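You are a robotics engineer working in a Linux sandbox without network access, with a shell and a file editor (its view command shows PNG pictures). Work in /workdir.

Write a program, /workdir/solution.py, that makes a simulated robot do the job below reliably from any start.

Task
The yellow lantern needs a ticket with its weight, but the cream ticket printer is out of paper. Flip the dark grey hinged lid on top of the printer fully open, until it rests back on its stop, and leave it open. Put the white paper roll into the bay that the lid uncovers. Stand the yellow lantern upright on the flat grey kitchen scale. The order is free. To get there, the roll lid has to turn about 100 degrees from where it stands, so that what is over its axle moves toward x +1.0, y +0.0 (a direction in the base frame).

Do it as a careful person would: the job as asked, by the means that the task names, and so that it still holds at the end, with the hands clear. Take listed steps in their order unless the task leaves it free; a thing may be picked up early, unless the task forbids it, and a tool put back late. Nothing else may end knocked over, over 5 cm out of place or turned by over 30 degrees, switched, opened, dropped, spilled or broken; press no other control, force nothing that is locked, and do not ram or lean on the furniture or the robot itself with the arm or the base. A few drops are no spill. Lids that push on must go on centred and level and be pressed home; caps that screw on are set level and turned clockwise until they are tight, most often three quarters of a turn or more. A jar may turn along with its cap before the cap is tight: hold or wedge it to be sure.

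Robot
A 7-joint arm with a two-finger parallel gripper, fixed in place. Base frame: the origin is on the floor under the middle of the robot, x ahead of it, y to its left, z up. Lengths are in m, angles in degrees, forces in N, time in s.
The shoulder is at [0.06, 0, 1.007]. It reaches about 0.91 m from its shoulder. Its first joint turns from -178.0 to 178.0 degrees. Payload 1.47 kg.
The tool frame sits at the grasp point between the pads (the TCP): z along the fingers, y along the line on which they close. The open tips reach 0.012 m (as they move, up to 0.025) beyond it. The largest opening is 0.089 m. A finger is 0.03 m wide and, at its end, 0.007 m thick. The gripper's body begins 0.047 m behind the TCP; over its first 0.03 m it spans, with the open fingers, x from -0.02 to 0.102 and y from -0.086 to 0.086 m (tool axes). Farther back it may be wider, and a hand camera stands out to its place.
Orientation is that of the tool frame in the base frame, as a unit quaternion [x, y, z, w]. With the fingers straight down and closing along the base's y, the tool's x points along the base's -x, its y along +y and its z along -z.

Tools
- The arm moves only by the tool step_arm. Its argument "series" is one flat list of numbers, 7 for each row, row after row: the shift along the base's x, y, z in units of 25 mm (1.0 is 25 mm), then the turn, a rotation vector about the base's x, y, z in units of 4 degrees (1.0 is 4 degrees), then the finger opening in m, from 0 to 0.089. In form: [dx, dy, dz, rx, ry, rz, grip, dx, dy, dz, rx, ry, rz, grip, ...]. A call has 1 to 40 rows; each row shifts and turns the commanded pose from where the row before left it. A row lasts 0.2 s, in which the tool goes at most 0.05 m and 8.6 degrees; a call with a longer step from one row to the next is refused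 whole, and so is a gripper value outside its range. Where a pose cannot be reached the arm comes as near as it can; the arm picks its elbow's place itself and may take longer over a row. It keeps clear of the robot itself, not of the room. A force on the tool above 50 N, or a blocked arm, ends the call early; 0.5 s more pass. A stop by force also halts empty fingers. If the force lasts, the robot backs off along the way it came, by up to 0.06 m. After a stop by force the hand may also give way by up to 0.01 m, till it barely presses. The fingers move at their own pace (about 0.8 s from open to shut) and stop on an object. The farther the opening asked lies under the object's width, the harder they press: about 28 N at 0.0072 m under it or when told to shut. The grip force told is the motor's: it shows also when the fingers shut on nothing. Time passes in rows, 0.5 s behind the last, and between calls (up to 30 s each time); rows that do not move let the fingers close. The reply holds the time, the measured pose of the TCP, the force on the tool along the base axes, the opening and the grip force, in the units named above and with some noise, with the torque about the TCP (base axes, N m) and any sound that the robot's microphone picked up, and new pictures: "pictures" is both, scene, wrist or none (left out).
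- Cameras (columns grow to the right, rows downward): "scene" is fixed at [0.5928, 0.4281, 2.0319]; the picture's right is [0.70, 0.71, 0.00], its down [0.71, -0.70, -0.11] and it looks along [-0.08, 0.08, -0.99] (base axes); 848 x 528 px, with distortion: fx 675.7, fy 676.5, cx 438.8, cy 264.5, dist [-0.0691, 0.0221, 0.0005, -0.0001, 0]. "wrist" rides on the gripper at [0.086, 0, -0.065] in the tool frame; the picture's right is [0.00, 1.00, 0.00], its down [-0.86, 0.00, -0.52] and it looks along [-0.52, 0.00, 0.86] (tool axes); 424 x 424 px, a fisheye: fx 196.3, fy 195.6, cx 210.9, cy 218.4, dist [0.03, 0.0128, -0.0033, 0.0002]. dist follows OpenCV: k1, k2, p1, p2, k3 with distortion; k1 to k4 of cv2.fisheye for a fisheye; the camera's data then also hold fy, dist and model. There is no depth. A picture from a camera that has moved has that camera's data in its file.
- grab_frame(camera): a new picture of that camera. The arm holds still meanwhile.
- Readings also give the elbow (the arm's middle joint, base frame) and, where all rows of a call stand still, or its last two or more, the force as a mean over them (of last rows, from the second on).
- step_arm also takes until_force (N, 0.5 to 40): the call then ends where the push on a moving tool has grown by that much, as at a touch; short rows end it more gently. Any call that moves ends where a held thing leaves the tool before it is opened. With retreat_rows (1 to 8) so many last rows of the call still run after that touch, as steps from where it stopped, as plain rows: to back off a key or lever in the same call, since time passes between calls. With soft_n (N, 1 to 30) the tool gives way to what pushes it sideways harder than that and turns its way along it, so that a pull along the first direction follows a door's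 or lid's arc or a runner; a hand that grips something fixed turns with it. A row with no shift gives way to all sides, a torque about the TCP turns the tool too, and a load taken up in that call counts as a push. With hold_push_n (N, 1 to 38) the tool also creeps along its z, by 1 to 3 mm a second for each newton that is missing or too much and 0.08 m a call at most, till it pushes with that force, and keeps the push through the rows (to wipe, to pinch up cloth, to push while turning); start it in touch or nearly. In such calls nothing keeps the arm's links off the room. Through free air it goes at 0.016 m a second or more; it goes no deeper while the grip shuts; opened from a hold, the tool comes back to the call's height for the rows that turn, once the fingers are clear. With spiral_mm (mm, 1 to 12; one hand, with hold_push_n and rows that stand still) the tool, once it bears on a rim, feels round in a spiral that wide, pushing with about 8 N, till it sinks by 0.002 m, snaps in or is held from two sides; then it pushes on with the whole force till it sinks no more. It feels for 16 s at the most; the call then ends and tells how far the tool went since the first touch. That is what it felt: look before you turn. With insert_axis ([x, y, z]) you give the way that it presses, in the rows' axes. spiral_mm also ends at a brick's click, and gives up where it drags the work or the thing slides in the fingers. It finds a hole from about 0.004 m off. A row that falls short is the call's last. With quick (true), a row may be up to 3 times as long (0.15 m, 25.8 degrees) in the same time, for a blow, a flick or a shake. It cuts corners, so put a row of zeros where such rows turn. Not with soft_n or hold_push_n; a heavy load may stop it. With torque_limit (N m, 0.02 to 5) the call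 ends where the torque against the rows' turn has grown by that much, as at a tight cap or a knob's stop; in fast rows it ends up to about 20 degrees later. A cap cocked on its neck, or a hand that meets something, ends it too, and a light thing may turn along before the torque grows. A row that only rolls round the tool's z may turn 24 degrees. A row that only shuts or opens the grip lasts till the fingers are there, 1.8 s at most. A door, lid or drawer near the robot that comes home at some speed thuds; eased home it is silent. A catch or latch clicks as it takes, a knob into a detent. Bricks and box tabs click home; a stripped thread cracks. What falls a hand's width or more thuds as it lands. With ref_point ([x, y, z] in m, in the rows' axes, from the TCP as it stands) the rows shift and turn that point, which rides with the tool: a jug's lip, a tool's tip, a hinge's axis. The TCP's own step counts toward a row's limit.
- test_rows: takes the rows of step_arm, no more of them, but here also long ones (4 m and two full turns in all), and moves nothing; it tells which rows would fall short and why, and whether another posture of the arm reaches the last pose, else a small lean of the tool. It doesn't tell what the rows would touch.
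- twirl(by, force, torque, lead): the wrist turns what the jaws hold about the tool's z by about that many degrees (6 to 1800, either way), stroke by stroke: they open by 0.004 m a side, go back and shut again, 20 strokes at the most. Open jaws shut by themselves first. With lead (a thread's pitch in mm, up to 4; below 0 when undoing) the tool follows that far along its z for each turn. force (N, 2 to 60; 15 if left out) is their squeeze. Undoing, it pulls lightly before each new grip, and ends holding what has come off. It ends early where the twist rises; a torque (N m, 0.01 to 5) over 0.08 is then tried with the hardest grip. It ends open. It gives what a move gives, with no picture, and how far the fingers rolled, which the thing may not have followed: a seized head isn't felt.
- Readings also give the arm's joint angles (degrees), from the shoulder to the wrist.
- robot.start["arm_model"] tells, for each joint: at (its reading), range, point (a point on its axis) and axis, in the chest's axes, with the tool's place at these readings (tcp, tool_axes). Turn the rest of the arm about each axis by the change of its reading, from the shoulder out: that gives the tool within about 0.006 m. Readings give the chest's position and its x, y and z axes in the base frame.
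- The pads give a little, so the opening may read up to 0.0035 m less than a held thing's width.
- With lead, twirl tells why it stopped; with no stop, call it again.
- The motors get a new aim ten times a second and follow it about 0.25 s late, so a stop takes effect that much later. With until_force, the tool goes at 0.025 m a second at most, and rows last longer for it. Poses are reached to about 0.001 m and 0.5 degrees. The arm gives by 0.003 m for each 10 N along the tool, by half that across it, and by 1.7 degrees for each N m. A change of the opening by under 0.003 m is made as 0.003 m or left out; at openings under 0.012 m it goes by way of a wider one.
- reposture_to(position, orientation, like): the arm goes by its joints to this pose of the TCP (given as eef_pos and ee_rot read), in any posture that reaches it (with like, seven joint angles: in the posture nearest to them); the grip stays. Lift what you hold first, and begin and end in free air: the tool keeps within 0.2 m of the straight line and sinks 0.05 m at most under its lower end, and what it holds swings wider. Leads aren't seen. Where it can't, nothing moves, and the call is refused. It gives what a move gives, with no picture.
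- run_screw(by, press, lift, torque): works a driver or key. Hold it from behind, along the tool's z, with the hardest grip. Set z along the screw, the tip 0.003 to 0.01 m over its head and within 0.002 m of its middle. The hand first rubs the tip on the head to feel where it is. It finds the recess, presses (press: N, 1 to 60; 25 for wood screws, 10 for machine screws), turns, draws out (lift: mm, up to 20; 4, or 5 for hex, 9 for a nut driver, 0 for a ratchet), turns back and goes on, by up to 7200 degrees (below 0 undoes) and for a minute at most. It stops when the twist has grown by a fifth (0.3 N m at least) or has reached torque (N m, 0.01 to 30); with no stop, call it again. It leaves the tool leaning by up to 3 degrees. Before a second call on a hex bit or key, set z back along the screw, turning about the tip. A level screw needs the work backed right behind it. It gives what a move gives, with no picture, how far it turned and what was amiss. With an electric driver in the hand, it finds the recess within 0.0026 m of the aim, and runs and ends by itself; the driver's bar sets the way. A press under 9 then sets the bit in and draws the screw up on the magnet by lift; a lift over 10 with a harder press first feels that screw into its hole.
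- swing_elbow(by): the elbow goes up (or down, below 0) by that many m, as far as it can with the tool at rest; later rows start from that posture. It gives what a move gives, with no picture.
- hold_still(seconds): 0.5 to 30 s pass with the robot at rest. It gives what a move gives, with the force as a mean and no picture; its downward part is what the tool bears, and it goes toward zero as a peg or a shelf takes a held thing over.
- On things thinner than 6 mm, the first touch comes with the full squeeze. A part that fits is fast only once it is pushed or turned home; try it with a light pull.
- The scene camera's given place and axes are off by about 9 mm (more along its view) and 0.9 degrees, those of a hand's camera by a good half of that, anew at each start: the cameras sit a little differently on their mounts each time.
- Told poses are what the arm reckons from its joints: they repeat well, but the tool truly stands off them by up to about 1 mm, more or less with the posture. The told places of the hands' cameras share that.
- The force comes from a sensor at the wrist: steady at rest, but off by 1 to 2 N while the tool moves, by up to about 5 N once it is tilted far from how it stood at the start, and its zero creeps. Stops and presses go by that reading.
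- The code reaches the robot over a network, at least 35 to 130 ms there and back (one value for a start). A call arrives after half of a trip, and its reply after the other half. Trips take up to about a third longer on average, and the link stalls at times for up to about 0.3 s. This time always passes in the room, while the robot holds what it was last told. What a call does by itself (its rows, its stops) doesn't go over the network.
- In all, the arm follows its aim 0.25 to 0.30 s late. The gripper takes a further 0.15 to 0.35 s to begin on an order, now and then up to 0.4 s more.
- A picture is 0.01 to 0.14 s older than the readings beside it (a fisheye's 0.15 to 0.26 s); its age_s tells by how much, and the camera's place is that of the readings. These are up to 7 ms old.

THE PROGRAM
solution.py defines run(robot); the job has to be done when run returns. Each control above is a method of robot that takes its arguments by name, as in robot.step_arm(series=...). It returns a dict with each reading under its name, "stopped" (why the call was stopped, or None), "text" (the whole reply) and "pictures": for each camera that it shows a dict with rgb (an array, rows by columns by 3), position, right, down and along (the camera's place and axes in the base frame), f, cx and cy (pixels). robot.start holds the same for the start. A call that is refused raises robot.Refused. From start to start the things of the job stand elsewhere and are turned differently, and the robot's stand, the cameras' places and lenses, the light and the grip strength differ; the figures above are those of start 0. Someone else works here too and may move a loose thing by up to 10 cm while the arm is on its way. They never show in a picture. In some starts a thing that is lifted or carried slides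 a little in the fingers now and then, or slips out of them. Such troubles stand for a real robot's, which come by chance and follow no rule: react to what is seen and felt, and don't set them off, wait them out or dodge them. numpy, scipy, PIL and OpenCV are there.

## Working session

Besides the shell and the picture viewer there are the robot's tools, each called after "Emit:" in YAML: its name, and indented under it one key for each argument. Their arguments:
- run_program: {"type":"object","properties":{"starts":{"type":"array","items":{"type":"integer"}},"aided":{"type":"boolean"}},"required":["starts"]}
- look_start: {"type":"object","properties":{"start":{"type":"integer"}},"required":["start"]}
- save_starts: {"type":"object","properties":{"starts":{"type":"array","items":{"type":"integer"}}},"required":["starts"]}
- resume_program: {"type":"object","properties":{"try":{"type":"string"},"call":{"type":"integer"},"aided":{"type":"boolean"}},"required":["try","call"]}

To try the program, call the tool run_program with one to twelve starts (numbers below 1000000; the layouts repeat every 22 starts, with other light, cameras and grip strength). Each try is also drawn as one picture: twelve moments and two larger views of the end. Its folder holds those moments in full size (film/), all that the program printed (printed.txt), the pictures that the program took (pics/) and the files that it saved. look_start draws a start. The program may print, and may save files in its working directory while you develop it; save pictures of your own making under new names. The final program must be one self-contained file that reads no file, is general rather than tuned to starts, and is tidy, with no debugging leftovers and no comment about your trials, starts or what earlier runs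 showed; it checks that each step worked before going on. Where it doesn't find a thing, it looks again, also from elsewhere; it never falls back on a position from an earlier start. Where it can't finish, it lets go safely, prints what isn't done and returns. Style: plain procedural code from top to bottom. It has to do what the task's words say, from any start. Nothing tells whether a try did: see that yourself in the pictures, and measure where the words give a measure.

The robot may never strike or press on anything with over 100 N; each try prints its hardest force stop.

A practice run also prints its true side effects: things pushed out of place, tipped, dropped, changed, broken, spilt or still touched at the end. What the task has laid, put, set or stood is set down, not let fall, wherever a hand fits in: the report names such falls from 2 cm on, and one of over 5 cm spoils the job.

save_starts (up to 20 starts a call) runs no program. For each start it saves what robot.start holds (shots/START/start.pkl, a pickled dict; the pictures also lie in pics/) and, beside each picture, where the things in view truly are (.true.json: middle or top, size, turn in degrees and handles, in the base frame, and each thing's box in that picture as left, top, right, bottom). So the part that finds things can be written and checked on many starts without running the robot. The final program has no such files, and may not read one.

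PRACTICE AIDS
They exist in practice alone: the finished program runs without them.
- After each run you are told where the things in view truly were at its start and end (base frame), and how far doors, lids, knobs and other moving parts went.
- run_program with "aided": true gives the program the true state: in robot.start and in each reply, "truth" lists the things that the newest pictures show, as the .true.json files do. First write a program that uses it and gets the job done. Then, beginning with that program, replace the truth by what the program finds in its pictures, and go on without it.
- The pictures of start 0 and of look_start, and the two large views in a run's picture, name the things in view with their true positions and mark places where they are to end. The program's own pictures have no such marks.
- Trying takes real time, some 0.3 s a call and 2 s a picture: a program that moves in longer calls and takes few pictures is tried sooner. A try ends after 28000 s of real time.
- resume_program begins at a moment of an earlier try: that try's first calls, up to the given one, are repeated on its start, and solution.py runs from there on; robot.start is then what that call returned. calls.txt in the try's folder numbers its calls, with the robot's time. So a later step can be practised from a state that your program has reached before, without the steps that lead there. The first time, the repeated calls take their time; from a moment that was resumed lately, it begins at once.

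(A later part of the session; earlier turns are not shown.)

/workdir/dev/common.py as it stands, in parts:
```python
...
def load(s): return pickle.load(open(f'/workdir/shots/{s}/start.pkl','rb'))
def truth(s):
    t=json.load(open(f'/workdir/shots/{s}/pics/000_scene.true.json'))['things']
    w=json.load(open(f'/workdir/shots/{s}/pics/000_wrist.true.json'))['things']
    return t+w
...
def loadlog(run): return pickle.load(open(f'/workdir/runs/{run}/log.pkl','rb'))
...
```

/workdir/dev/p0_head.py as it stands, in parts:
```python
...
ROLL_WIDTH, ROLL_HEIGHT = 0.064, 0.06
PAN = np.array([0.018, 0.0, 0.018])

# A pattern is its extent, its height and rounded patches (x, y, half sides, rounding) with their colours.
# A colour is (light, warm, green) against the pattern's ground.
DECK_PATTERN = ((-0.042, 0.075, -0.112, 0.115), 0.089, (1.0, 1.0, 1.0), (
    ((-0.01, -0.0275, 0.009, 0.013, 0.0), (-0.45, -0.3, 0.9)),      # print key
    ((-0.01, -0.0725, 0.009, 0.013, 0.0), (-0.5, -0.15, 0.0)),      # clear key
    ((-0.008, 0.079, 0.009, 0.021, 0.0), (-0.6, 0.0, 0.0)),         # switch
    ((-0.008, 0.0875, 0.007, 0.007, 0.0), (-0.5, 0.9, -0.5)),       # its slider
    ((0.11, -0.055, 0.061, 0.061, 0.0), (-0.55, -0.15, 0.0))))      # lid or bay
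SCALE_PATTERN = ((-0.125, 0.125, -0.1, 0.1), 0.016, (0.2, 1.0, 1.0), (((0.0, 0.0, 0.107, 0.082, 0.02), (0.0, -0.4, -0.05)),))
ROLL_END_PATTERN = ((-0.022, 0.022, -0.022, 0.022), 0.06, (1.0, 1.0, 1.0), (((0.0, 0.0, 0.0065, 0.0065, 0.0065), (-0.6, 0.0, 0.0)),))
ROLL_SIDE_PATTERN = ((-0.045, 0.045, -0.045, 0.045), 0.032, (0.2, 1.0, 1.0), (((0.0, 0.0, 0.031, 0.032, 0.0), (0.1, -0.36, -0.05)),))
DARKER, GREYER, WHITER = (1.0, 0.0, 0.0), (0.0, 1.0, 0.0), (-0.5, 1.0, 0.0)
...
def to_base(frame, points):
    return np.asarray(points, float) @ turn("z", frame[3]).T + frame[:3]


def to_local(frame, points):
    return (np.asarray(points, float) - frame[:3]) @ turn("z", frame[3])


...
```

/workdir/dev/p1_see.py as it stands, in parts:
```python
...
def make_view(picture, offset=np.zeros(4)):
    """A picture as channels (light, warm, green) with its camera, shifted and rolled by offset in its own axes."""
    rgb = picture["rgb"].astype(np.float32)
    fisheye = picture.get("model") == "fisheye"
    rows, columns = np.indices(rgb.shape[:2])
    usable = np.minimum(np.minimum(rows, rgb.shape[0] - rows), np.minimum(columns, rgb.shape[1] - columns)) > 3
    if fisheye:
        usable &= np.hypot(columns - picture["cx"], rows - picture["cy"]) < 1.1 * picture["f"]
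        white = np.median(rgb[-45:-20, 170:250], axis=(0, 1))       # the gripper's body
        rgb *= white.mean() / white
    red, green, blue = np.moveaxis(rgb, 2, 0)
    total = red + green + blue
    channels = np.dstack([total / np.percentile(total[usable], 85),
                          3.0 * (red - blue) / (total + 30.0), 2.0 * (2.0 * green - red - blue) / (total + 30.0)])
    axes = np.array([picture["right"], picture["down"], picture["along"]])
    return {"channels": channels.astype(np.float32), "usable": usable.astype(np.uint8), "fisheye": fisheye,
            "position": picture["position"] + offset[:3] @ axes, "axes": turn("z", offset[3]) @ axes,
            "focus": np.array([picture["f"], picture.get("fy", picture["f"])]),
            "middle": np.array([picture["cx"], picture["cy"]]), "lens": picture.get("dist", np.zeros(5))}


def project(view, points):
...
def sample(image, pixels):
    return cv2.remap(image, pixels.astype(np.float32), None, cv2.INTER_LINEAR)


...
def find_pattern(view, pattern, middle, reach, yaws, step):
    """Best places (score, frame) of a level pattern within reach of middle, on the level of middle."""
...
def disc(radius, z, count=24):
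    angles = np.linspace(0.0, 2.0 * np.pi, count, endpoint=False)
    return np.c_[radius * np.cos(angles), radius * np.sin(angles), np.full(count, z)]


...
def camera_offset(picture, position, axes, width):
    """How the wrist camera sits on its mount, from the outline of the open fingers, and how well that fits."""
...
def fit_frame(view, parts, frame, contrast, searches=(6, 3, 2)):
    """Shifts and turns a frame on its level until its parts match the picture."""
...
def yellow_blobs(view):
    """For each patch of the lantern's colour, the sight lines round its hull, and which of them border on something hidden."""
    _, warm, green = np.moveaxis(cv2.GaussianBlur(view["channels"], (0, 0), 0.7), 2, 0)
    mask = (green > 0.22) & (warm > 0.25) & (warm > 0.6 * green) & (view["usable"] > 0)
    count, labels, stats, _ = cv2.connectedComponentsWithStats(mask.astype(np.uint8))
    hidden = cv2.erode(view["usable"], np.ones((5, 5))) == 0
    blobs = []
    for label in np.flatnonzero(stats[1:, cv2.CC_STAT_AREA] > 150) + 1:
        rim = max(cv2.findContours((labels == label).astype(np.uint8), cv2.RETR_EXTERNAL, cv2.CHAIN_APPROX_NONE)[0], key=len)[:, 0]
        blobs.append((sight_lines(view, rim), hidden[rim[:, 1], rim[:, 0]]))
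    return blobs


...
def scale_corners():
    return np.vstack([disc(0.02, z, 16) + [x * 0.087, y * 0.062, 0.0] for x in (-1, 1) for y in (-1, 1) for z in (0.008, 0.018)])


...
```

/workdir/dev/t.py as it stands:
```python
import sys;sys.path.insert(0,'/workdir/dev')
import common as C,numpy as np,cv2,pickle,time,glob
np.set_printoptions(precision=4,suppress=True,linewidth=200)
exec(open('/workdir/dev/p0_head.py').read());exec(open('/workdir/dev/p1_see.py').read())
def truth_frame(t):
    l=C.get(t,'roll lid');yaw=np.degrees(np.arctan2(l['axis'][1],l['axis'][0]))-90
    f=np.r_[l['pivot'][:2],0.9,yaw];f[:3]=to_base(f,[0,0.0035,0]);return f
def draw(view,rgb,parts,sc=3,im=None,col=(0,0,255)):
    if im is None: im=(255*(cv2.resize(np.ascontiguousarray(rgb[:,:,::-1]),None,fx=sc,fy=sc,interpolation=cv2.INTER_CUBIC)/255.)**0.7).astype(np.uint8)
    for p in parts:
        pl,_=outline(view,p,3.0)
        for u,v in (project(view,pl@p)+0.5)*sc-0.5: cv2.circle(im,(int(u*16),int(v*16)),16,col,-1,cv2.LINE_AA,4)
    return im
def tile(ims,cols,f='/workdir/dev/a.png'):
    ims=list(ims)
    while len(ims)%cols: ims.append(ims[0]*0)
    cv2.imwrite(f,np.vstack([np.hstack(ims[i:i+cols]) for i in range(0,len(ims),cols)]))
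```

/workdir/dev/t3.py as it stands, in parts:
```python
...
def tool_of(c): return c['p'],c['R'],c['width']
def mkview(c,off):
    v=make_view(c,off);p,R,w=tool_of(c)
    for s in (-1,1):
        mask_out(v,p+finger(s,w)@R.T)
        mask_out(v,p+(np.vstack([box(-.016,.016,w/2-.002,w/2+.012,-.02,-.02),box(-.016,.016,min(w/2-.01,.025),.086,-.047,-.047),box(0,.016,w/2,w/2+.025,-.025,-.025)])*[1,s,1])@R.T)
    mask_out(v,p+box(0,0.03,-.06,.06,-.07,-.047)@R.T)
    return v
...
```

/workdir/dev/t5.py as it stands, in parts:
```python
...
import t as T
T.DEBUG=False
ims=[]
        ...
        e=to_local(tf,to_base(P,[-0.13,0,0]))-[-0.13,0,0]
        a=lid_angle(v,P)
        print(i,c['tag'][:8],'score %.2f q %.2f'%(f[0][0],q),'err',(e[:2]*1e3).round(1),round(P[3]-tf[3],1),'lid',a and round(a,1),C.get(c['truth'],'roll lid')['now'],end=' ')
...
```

```bash
cd /workdir/dev; python3 - <<'E'
import re
s=open('p0_head.py').read()
s=re.sub(r'LID = \(.*\n','LID = ((-0.12, 0.0015, -0.0605, 0.0605, 0.087, 0.092), (-0.1385, -0.1165, -0.022, 0.022, 0.092, 0.099))\n',s)
s=re.sub(r'CONTROLS = \(.*\n.*\n','''CONTROLS = ((-0.1865, -0.168, 0.0155, 0.041, 0.085, 0.092), (-0.1865, -0.168, -0.031, -0.0045, 0.085, 0.092),
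            (-0.1875, -0.168, 0.116, 0.159, 0.083, 0.085))
''',s)
s=s.replace('((-0.01, -0.0275, 0.009','((-0.007, -0.027, 0.009').replace('((-0.01, -0.0725,','((-0.007, -0.0725,').replace('(-0.008, 0.079, 0.009, 0.021','(-0.008, 0.082, 0.009, 0.021').replace('(-0.008, 0.0875','(-0.008, 0.089')
s=s.replace('0.107, 0.082, 0.02)','0.11, 0.085, 0.02)').replace('PAN = np.array([0.018,','PAN = np.array([0.017,')
open('p0_head.py','w').write(s)
s=open('p1_see.py').read()
s=s.replace('[x * 0.087, y * 0.062, 0.0] for x in (-1, 1) for y in (-1, 1) for z in (0.008, 0.018)])','[x * 0.09, y * 0.065, 0.0] for x in (-1, 1) for y in (-1, 1) for z in (0.012, 0.016)])')
open('p1_see.py','w').write(s)
s=open('t.py').read().replace('[0,0.0035,0]','[0,0.0025,0]');open('t.py','w').write(s)
E
sed -i 's/T.DEBUG=False/T.DEBUG=False/; s/        a=lid_angle(v,P)/        T.DEBUG=C.get(c["truth"],"roll lid")["now"]>5 and run[2]=="7";a=lid_angle(v,P)/' t5.py; python3 t5.py | grep -v none | head -90
```

```text
007_start14 [-0.0033  0.0083  0.0066 -0.1397] 0.5691056910569106
0 over score 0.83 q 1.00 err [1.5 4. ] 0.2 lid -0.5 -0.0 scale 0.93 q 0.97 [0.5 4.1] 0.6
2 scale score 0.63 q 1.00 err [2.8 2.7] 0.8 lid -4.5 -0.0 scale 0.93 q 1.00 [1.8 2.3] 0.2
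10 placed score 0.48 q 0.94 err [0.5 2.3] 0.1 lid -4.8 -0.0 scale 0.53 q 0.32 [ 266.8 -192.1] 83.1
11 printer score 0.78 q 0.90 err [0.1 0.3] 0.0 lid 2.7 -0.0 
12 tab score 0.49 q 0.70 err [ 0.9 -0.2] 0.1 lid -1.2 -0.0 
lid [(1, 0.46), (1, 0.46), (24, 0.12), (27, 0.23), (39, 0.25), (50, 0.38), (57, 0.66), (68, 0.44), (79, 0.17), (89, 0.24), (89, 0.25)]
15 half score 0.82 q 0.93 err [ 0.4 -0.3] 0.3 lid 57.5 57.3 
lid [(1, 0.36), (1, 0.36), (20, 0.0), (27, 0.12), (39, 0.09), (51, 0.3), (60, 0.22), (68, 0.27), (101, 0.82), (101, 0.64), (101, 0.64)]
16 open score 0.85 q 0.93 err [ 0.8 -0.5] 0.3 lid 100.5 100.0 
lid [(1, 0.34), (1, 0.34), (20, 0.0), (29, 0.09), (42, 0.15), (52, 0.25), (61, 0.32), (93, 0.83), (99, 0.91), (100, 0.91), (100, 0.91)]
22 front score 0.83 q 0.98 err [-0.4 -0. ] 0.2 lid 99.2 100.0 
lid [(2, 0.32), (2, 0.32), (16, 0.11), (31, 0.17), (41, 0.15), (49, 0.23), (59, 0.24), (70, 0.25), (99, 0.92), (100, 0.92), (100, 0.92)]
27 done score 0.86 q 0.91 err [-0.  -0.5] 0.2 lid 99.2 100.0 
lid [(-1, 0.3), (0, 0.3), (20, 0.11), (30, 0.12), (39, 0.29), (49, 0.36), (72, 0.79), (82, 0.94), (87, 0.94), (91, 0.94), (95, 0.94)]
28 over score 0.88 q 1.00 err [1.7 3.1] 0.3 lid 82.4 100.0 scale 0.49 q 0.31 [ 184.8 -274.5] -0.4
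007_start3 [-0.0046  0.0008 -0.0068 -0.2186] 0.7
0 over score 0.85 q 1.00 err [-0.8  1.1] 0.3 lid -1.0 -0.0 scale 0.93 q 0.98 [-1.8 -0.1] 0.1
2 scale score 0.63 q 1.00 err [0.4 1.4] 0.3 lid -1.7 -0.0 scale 0.91 q 1.00 [-0.1  1. ] 0.0
10 placed score 0.47 q 0.97 err [-0.3  1.4] -0.0 lid None -0.0 scale 0.47 q 0.34 [ 247.2 -223.2] -90.6
11 printer score 0.76 q 0.85 err [ 0.3 -1. ] -0.1 lid 1.2 -0.0 
12 tab score 0.54 q 0.87 err [ 0.3 -1.5] -0.2 lid -2.3 -0.0 
13 pinch score 0.42 q 0.66 err [3.8 0.5] 1.5 lid None 0.0 
lid [(0, 0.34), (1, 0.34), (14, 0.12), (29, 0.13), (41, 0.1), (48, 0.37), (63, 0.28), (72, 0.29), (77, 0.3), (97, 0.14), (97, 0.14)]
15 half score 0.81 q 0.93 err [ 0.2 -0.7] -0.0 lid 48.1 56.8 
lid [(1, 0.33), (1, 0.33), (15, 0.11), (30, 0.13), (41, 0.11), (48, 0.24), (61, 0.16), (72, 0.22), (78, 0.2), (99, 0.73), (99, 0.74)]
16 open score 0.84 q 0.94 err [-0.1 -1.5] 0.1 lid 99.2 100.0 
lid [(-11, 0.27), (14, 0.1), (20, 0.0), (31, 0.16), (41, 0.11), (52, 0.05), (58, 0.08), (69, 0.1), (84, 0.08), (84, 0.09), (118, 0.15)]
24 front score 0.66 q 0.52 err [ 5.2 -0.5] 2.4 lid None 100.0 
lid [(1, 0.35), (1, 0.35), (17, 0.11), (33, 0.11), (40, 0.18), (51, 0.2), (62, 0.16), (69, 0.14), (81, 0.19), (100, 0.6), (100, 0.61)]
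29 done score 0.82 q 0.84 err [-0.4 -1.2] 0.1 lid 100.5 100.0 
lid [(-1, 0.38), (-1, 0.41), (26, 0.28), (26, 0.27), (39, 0.27), (53, 0.24), (70, 0.64), (87, 0.82), (92, 0.82), (94, 0.79), (97, 0.75)]
30 over score 0.78 q 0.96 err [-2.   0.6] 0.4 lid 86.7 100.0 scale 0.47 q 0.27 [ 183.6 -274.9] -0.2
004_start12 [-0.0023  0.0004 -0.001  -0.1922] 0.7192982456140351
1 start score 0.79 q 0.92 err [-1.8 -4.9] 1.0 lid -1.7 -0.0 
2 over score 0.84 q 1.00 err [-1.3  2.2] 0.1 lid -0.9 -0.0 scale 0.92 q 0.95 [-2.1  3. ] 0.1
4 ([-0.25, score 0.81 q 0.99 err [0.4 1.1] 0.0 lid 0.8 -0.0 
5 ([-0.17, score 0.74 q 0.91 err [-0.3  0.2] -0.1 lid 2.5 -0.0 
6 ([-0.2,  score 0.72 q 0.79 err [ 0.  -0.8] -0.2 lid 0.3 -0.0 
7 ([-0.24, score 0.82 q 0.75 err [1.8 1.1] 0.6 lid -1.0 -0.0 
8 ([-0.25, score 0.82 q 0.95 err [1.6 0.7] 0.2 lid -0.6 -0.0 
9 ([-0.25, score 0.84 q 0.97 err [-0.2  2.9] 0.2 lid -1.3 -0.0 
10 ([-0.3,  score 0.81 q 0.96 err [-0.9  0.2] -0.3 lid -0.3 -0.0 
11 ([-0.3,  score 0.48 q 0.95 err [-2.5  1.8] -0.6 lid None -0.0 
18 shut score 0.69 q 0.98 err [-2.9  3.1] 0.2 lid None -0.0 
005_start12 [-0.002   0.0004 -0.0014 -0.2742] 0.6666666666666666
1 start score 0.79 q 0.92 err [-1.6 -4.8] 0.9 lid -1.7 -0.0 
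2 above score 0.55 q 0.79 err [-0.3 -0.1] -0.0 lid -2.2 -0.0 scale 0.69 q 0.53 [ 227.5 -279. ] 0.3
3 touch score 0.41 q 0.54 err [3.9 0.8] 1.8 lid None -0.0 
4 pinch score 0.41 q 0.65 err [2.2 1. ] 1.5 lid None 0.0 
12 open score 0.52 q 0.00 err [54.3 14.8] -2.0 lid None 88.1 
14 ([-0.17, score 0.86 q 0.91 err [-0.7  0. ] -0.2 lid 88.7 88.1 
15 ([-0.14, score 0.82 q 0.87 err [-0.7  0.7] -0.1 lid 88.6 88.1 
16 ([-0.2,  score 0.81 q 0.99 err [-1.  -0.2] -0.1 lid 88.6 88.1 
17 ([-0.2,  score 0.89 q 0.87 err [-0.8  0.7] 0.1 lid 88.2 88.1 
18 ([-0.2,  score 0.89 q 0.94 err [-0.3  0.2] -0.0 lid 88.4 88.1 
19 ([-0.3,  score 0.88 q 1.00 err [-0.8  0.5] -0.2 lid 87.9 88.1 
006_start0 [-0.0022  0.0001 -0.0083 -0.0695] 0.6513761467889908
8 back score 0.70 q 0.83 err [-0.1 -1.7] 0.2 lid 55.8 53.6 
9 shut score 0.67 q 0.91 err [ 0.4 -1.9] 0.2 lid 51.0 53.6 
006_start1 [-0.0065  0.0009  0.0031  0.255 ] 0.5932203389830508
1 start score 0.79 q 1.00 err [4.4 2.2] -0.5 lid -1.3 -0.0 
7 open score 0.45 q 0.65 err [ 2.3 -1. ] -0.3 lid 50.6 52.2 
8 back score 0.77 q 0.83 err [-2.6 -0.6] -0.3 lid None 52.1 
9 shut score 0.72 q 0.93 err [-1.2  0.1] -0.1 lid 50.1 52.1 
006_start9 [-0.003   0.002   0.0038 -0.1679] 0.652542372881356
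1 start score 0.82 q 0.97 err [-1.9 -1.6] -0.1 lid -2.2 -0.0 
7 open score 0.40 q 0.61 err [4.5 1. ] 0.0 lid None 53.7 
8 back score 0.70 q 0.94 err [-0.6  0.9] -0.4 lid None 53.7 
9 shut score 0.70 q 0.92 err [0.4 1.8] 0.1 lid 51.5 53.7 
```

```bash
cd /workdir/dev; python3 - <<'E'
s=open('p1_see.py').read()
s=s.replace('''    """A picture as channels (light, warm, green) with''','''    """A picture as channels (light, brown, green) with''')
s=s.replace('''    channels = np.dstack([total / np.percentile(total[usable], 85),
                          3.0 * (red - blue) / (total + 30.0), 2.0 * (2.0 * green - red - blue) / (total + 30.0)])
''','''    warm, greenish = 3.0 * (red - blue) / (total + 30.0), 2.0 * (2.0 * green - red - blue) / (total + 30.0)
    channels = np.dstack([total / np.percentile(total[usable], 85), warm - 1.17 * greenish, greenish])
''')
s=s.replace('''    _, warm, green = np.moveaxis''','''    _, brown, green = np.moveaxis''').replace('(green > 0.22) & (warm > 0.25) & (warm > 0.6 * green)','(green > 0.22) & (brown > -0.2)')
s+='''

def roll_corners(lying):
    corners = np.vstack([disc(ROLL_WIDTH / 2.0, 0.0), disc(ROLL_WIDTH / 2.0, ROLL_HEIGHT)])
    return corners[:, ::-1] + [-ROLL_HEIGHT / 2.0, 0.0, ROLL_WIDTH / 2.0] if lying else corners
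'''
open('p1_see.py','w').write(s)
s=open('p0_head.py').read()
s=s.replace('(-0.45, -0.3, 0.9)','(-0.45, -1.0, 0.8)').replace('(-0.5, 0.9, -0.5)','(-0.5, 1.2, -0.5)').replace('(0.2, 1.0, 1.0)','(0.2, 1.0, 0.0)').replace('(0.0, -0.4, -0.05)','(0.0, -0.33, 0.0)').replace('(0.1, -0.36, -0.05)','(0.1, -0.3, 0.0)').replace('0.089, (1.0, 1.0, 1.0)','0.089, (1.0, 0.7, 0.7)').replace('(light, warm, green)','(light, brown, green)')
open('p0_head.py','w').write(s)
E
cat > t7.py <<'E'
from t3 import *
def test(c,off,T,label):
    v=mkview(c,off);P=truth_frame(T);tr=C.get(T,'ticket paper roll')
    out=[]
    for lev in (0,0.09):
      for sc,f in find_pattern(v,ROLL_END_PATTERN,to_base(P,[-0.38,0.05,lev]),0.3,[0],0.002)[:12]:
        loc=to_local(P,f[:3])
        if loc[0]<-0.62 or loc[1]<-0.2: continue
        if lev and not(-0.22<loc[0]<0 and -0.07<loc[1]<0.18): continue
        if sc<0.6: continue
        g,q=fit_frame(v,[disc(0.0065,0.06)],f,DARKER,(3,2))
        g2,q2=fit_frame(v,[disc(0.032,0.06)],f,WHITER,(4,3,2))
        px=project(v,to_base(f,disc(0.021,0.06)))[None];col=sample(v['channels'],px)[0]
        ok=tr and np.linalg.norm(f[:2]-tr['centre'][:2])<0.02
        out.append(('%s sc%.2f core%.2f rim%.2f'%('OK ' if ok else 'bad',sc,q,q2),np.median(col,0).round(2),*( [((g[:2]-tr['centre'][:2])*1e3).round(0),((g2[:2]-tr['centre'][:2])*1e3).round(0)] if ok else [loc.round(2)])))
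    print(label,*[o for o in out if o[0][:2]=='OK' or float(o[0][-4:])>0.3],sep=' | ')
for run in ('007_start14','007_start3'):
    L=C.loadlog(run);c=L[2];off,q=camera_offset(c,*tool_of(c));PT=None
    for i,c in enumerate(L):
        if c['name']!='wrist' or c['tag'] not in('over','hover','mid','at','front','done','printer','open','scale'): continue
        if C.get(c['truth'],'roll lid'): PT=C.get(c['truth'],'roll lid')
        test(c,off,c['truth']+[PT],f"{i} {c['tag']}")
for s in range(0,22):
    st=C.load(s);c=dict(st['pictures']['wrist'],p=np.array(st['eef_pos']),R=Rotation.from_quat(st['ee_rot']).as_matrix(),width=st['width'])
    off,q=camera_offset(c,*tool_of(c));test(c,off,C.truth(s),s)
E
python3 t7.py | sed 's/array//g; s/, dtype=float32//g' | cut -c1-260
```

```text
0 over | ('OK  sc0.96 core1.00 rim0.96', ([ 1.26, -0.  , -0.02]), ([ 4., -6.]), ([ 4., -7.])) | ('bad sc0.71 core0.54 rim0.38', ([ 0.92, -0.01, -0.  ]), ([-0.38,  0.2 ,  0.  ]))
2 scale | ('bad sc0.72 core0.67 rim0.33', ([ 1.13,  0.02, -0.02]), ([-0.37,  0.23,  0.  ]))
3 hover | ('bad sc0.61 core0.54 rim0.45', ([ 0.72, -0.01,  0.02]), ([-0.39,  0.2 ,  0.  ]))
4 mid
5 at
11 printer
16 open
17 hover | ('OK  sc0.93 core0.92 rim0.98', ([ 1.09, -0.  , -0.01]), ([ 1., -2.]), ([ 1., -3.]))
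18 mid | ('OK  sc0.87 core0.46 rim0.81', ([ 0.85, -0.02, -0.01]), ([ 1., -3.]), ([ 1., -2.]))
19 at | ('OK  sc0.71 core0.38 rim0.56', ([ 0.72, -0.02, -0.01]), ([ 1., -1.]), ([ 1., -1.]))
22 front | ('OK  sc0.96 core1.00 rim0.77', ([ 1.35, -0.01, -0.02]), ([0., 2.]), ([-0.,  2.]))
27 done | ('OK  sc0.96 core1.00 rim0.80', ([ 1.4 , -0.01, -0.02]), ([-0.,  2.]), ([-0.,  2.]))
28 over | ('OK  sc0.96 core1.00 rim0.62', ([ 1.23, -0.  , -0.02]), ([3., 1.]), ([4., 3.])) | ('bad sc0.70 core0.58 rim0.33', ([ 0.91, -0.02,  0.01]), ([-0.38,  0.2 ,  0.  ]))
0 over | ('OK  sc0.96 core1.00 rim1.00', ([ 1.25,  0.01, -0.01]), ([2., 0.]), ([2., 0.]))
2 scale
3 hover | ('OK  sc0.94 core1.00 rim0.97', ([ 1.16,  0.  , -0.  ]), ([1., 1.]), ([1., 1.]))
4 mid | ('OK  sc0.94 core0.92 rim0.94', ([ 1.19, -0.01,  0.  ]), ([-0.,  1.]), ([0., 1.]))
5 at | ('OK  sc0.93 core0.62 rim0.98', ([ 1.26,  0.01, -0.01]), ([-1.,  1.]), ([-0.,  1.]))
11 printer
16 open
17 hover | ('OK  sc0.93 core1.00 rim1.00', ([ 1.21,  0.  , -0.01]), ([ 2., -0.]), ([ 2., -1.]))
18 mid | ('OK  sc0.83 core0.50 rim1.00', ([ 1.22,  0.  , -0.02]), ([ 2., -2.]), ([ 1., -1.]))
19 hover | ('OK  sc0.93 core1.00 rim1.00', ([ 1.18,  0.  , -0.01]), ([2., 0.]), ([2., 0.]))
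20 mid | ('OK  sc0.90 core0.50 rim1.00', ([ 1.01, -0.01, -0.01]), ([ 3., -0.]), ([ 2., -0.]))
21 at | ('OK  sc0.81 core0.50 rim0.75', ([ 0.95, -0.01,  0.  ]), ([3., 0.]), ([ 2., -0.]))
24 front | ('OK  sc0.75 core0.50 rim0.40', ([ 0.63, -0.01,  0.01]), ([-3.,  4.]), ([-9.,  7.]))
29 done | ('OK  sc0.92 core0.92 rim0.59', ([ 1.19, -0.  , -0.01]), ([ 4., -4.]), ([ 3., -3.]))
30 over | ('OK  sc0.94 core1.00 rim1.00', ([ 1.11,  0.01, -0.01]), ([ 7., -5.]), ([ 6., -5.])) | ('bad sc0.60 core0.54 rim0.33', ([ 0.94, -0.01,  0.01]), ([-0.38,  0.2 ,  0.  ]))
0 | ('OK  sc0.94 core1.00 rim0.92', ([1.06, 0.  , 0.  ]), ([-2., -0.]), ([-2., -0.]))
1 | ('OK  sc0.94 core1.00 rim0.92', ([ 1.15,  0.  , -0.  ]), ([ 2., -0.]), ([ 3., -0.]))
2 | ('OK  sc0.92 core1.00 rim0.92', ([1.11, 0.  , 0.  ]), ([-4.,  3.]), ([-4.,  2.]))
3
4 | ('OK  sc0.94 core1.00 rim0.92', ([1.11, 0.01, 0.  ]), ([-4., -0.]), ([-3., -0.]))
5 | ('OK  sc0.95 core1.00 rim0.96', ([ 1.15, -0.  , -0.  ]), ([-2., -0.]), ([-2., -0.]))
6 | ('OK  sc0.93 core1.00 rim1.00', ([1.04, 0.  , 0.01]), ([-1.,  2.]), ([-1.,  2.]))
7 | ('OK  sc0.94 core1.00 rim0.88', ([ 1.05, -0.01,  0.02]), ([-1.,  1.]), ([-1.,  1.]))
8 | ('OK  sc0.96 core1.00 rim0.95', ([ 1.18, -0.  ,  0.  ]), ([-1., -5.]), ([-1., -5.]))
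9 | ('OK  sc0.94 core1.00 rim0.96', ([ 1.01, -0.02, -0.  ]), ([-1.,  1.]), ([-1.,  1.]))
10 | ('OK  sc0.94 core1.00 rim0.96', ([1.13, 0.01, 0.01]), ([-3., -6.]), ([-3., -6.]))
11 | ('OK  sc0.93 core1.00 rim0.96', ([ 0.98, -0.  ,  0.02]), ([-3.,  2.]), ([-3.,  1.]))
12 | ('OK  sc0.93 core1.00 rim0.88', ([1.05, 0.  , 0.  ]), ([-4., -3.]), ([-4., -3.]))
13 | ('OK  sc0.95 core1.00 rim0.96', ([ 1.16, -0.  ,  0.01]), ([-3., -3.]), ([-3., -4.]))
14 | ('OK  sc0.95 core1.00 rim1.00', ([ 1.21, -0.01, -0.01]), ([-5., -2.]), ([-5., -2.]))
15 | ('OK  sc0.77 core1.00 rim0.94', ([ 1.14, -0.02,  0.  ]), ([ 4., -1.]), ([ 4., -2.]))
16 | ('OK  sc0.93 core1.00 rim1.00', ([ 1.18,  0.  , -0.02]), ([ 2., -1.]), ([ 2., -1.]))
17 | ('OK  sc0.95 core1.00 rim1.00', ([ 1.18,  0.01, -0.  ]), ([-3., -0.]), ([-3., -0.]))
18 | ('OK  sc0.96 core1.00 rim0.96', ([ 1.21,  0.01, -0.  ]), ([ 0., -2.]), ([ 0., -3.]))
19 | ('OK  sc0.94 core1.00 rim0.96', ([ 1.12, -0.01, -0.  ]), ([-1., -3.]), ([-1., -3.]))
20 | ('OK  sc0.94 core1.00 rim0.96', ([ 1.15, -0.01, -0.  ]), ([-3., -2.]), ([-2., -2.]))
21 | ('OK  sc0.95 core1.00 rim0.88', ([1.13, 0.  , 0.  ]), ([-2.,  1.]), ([-2.,  1.]))
```

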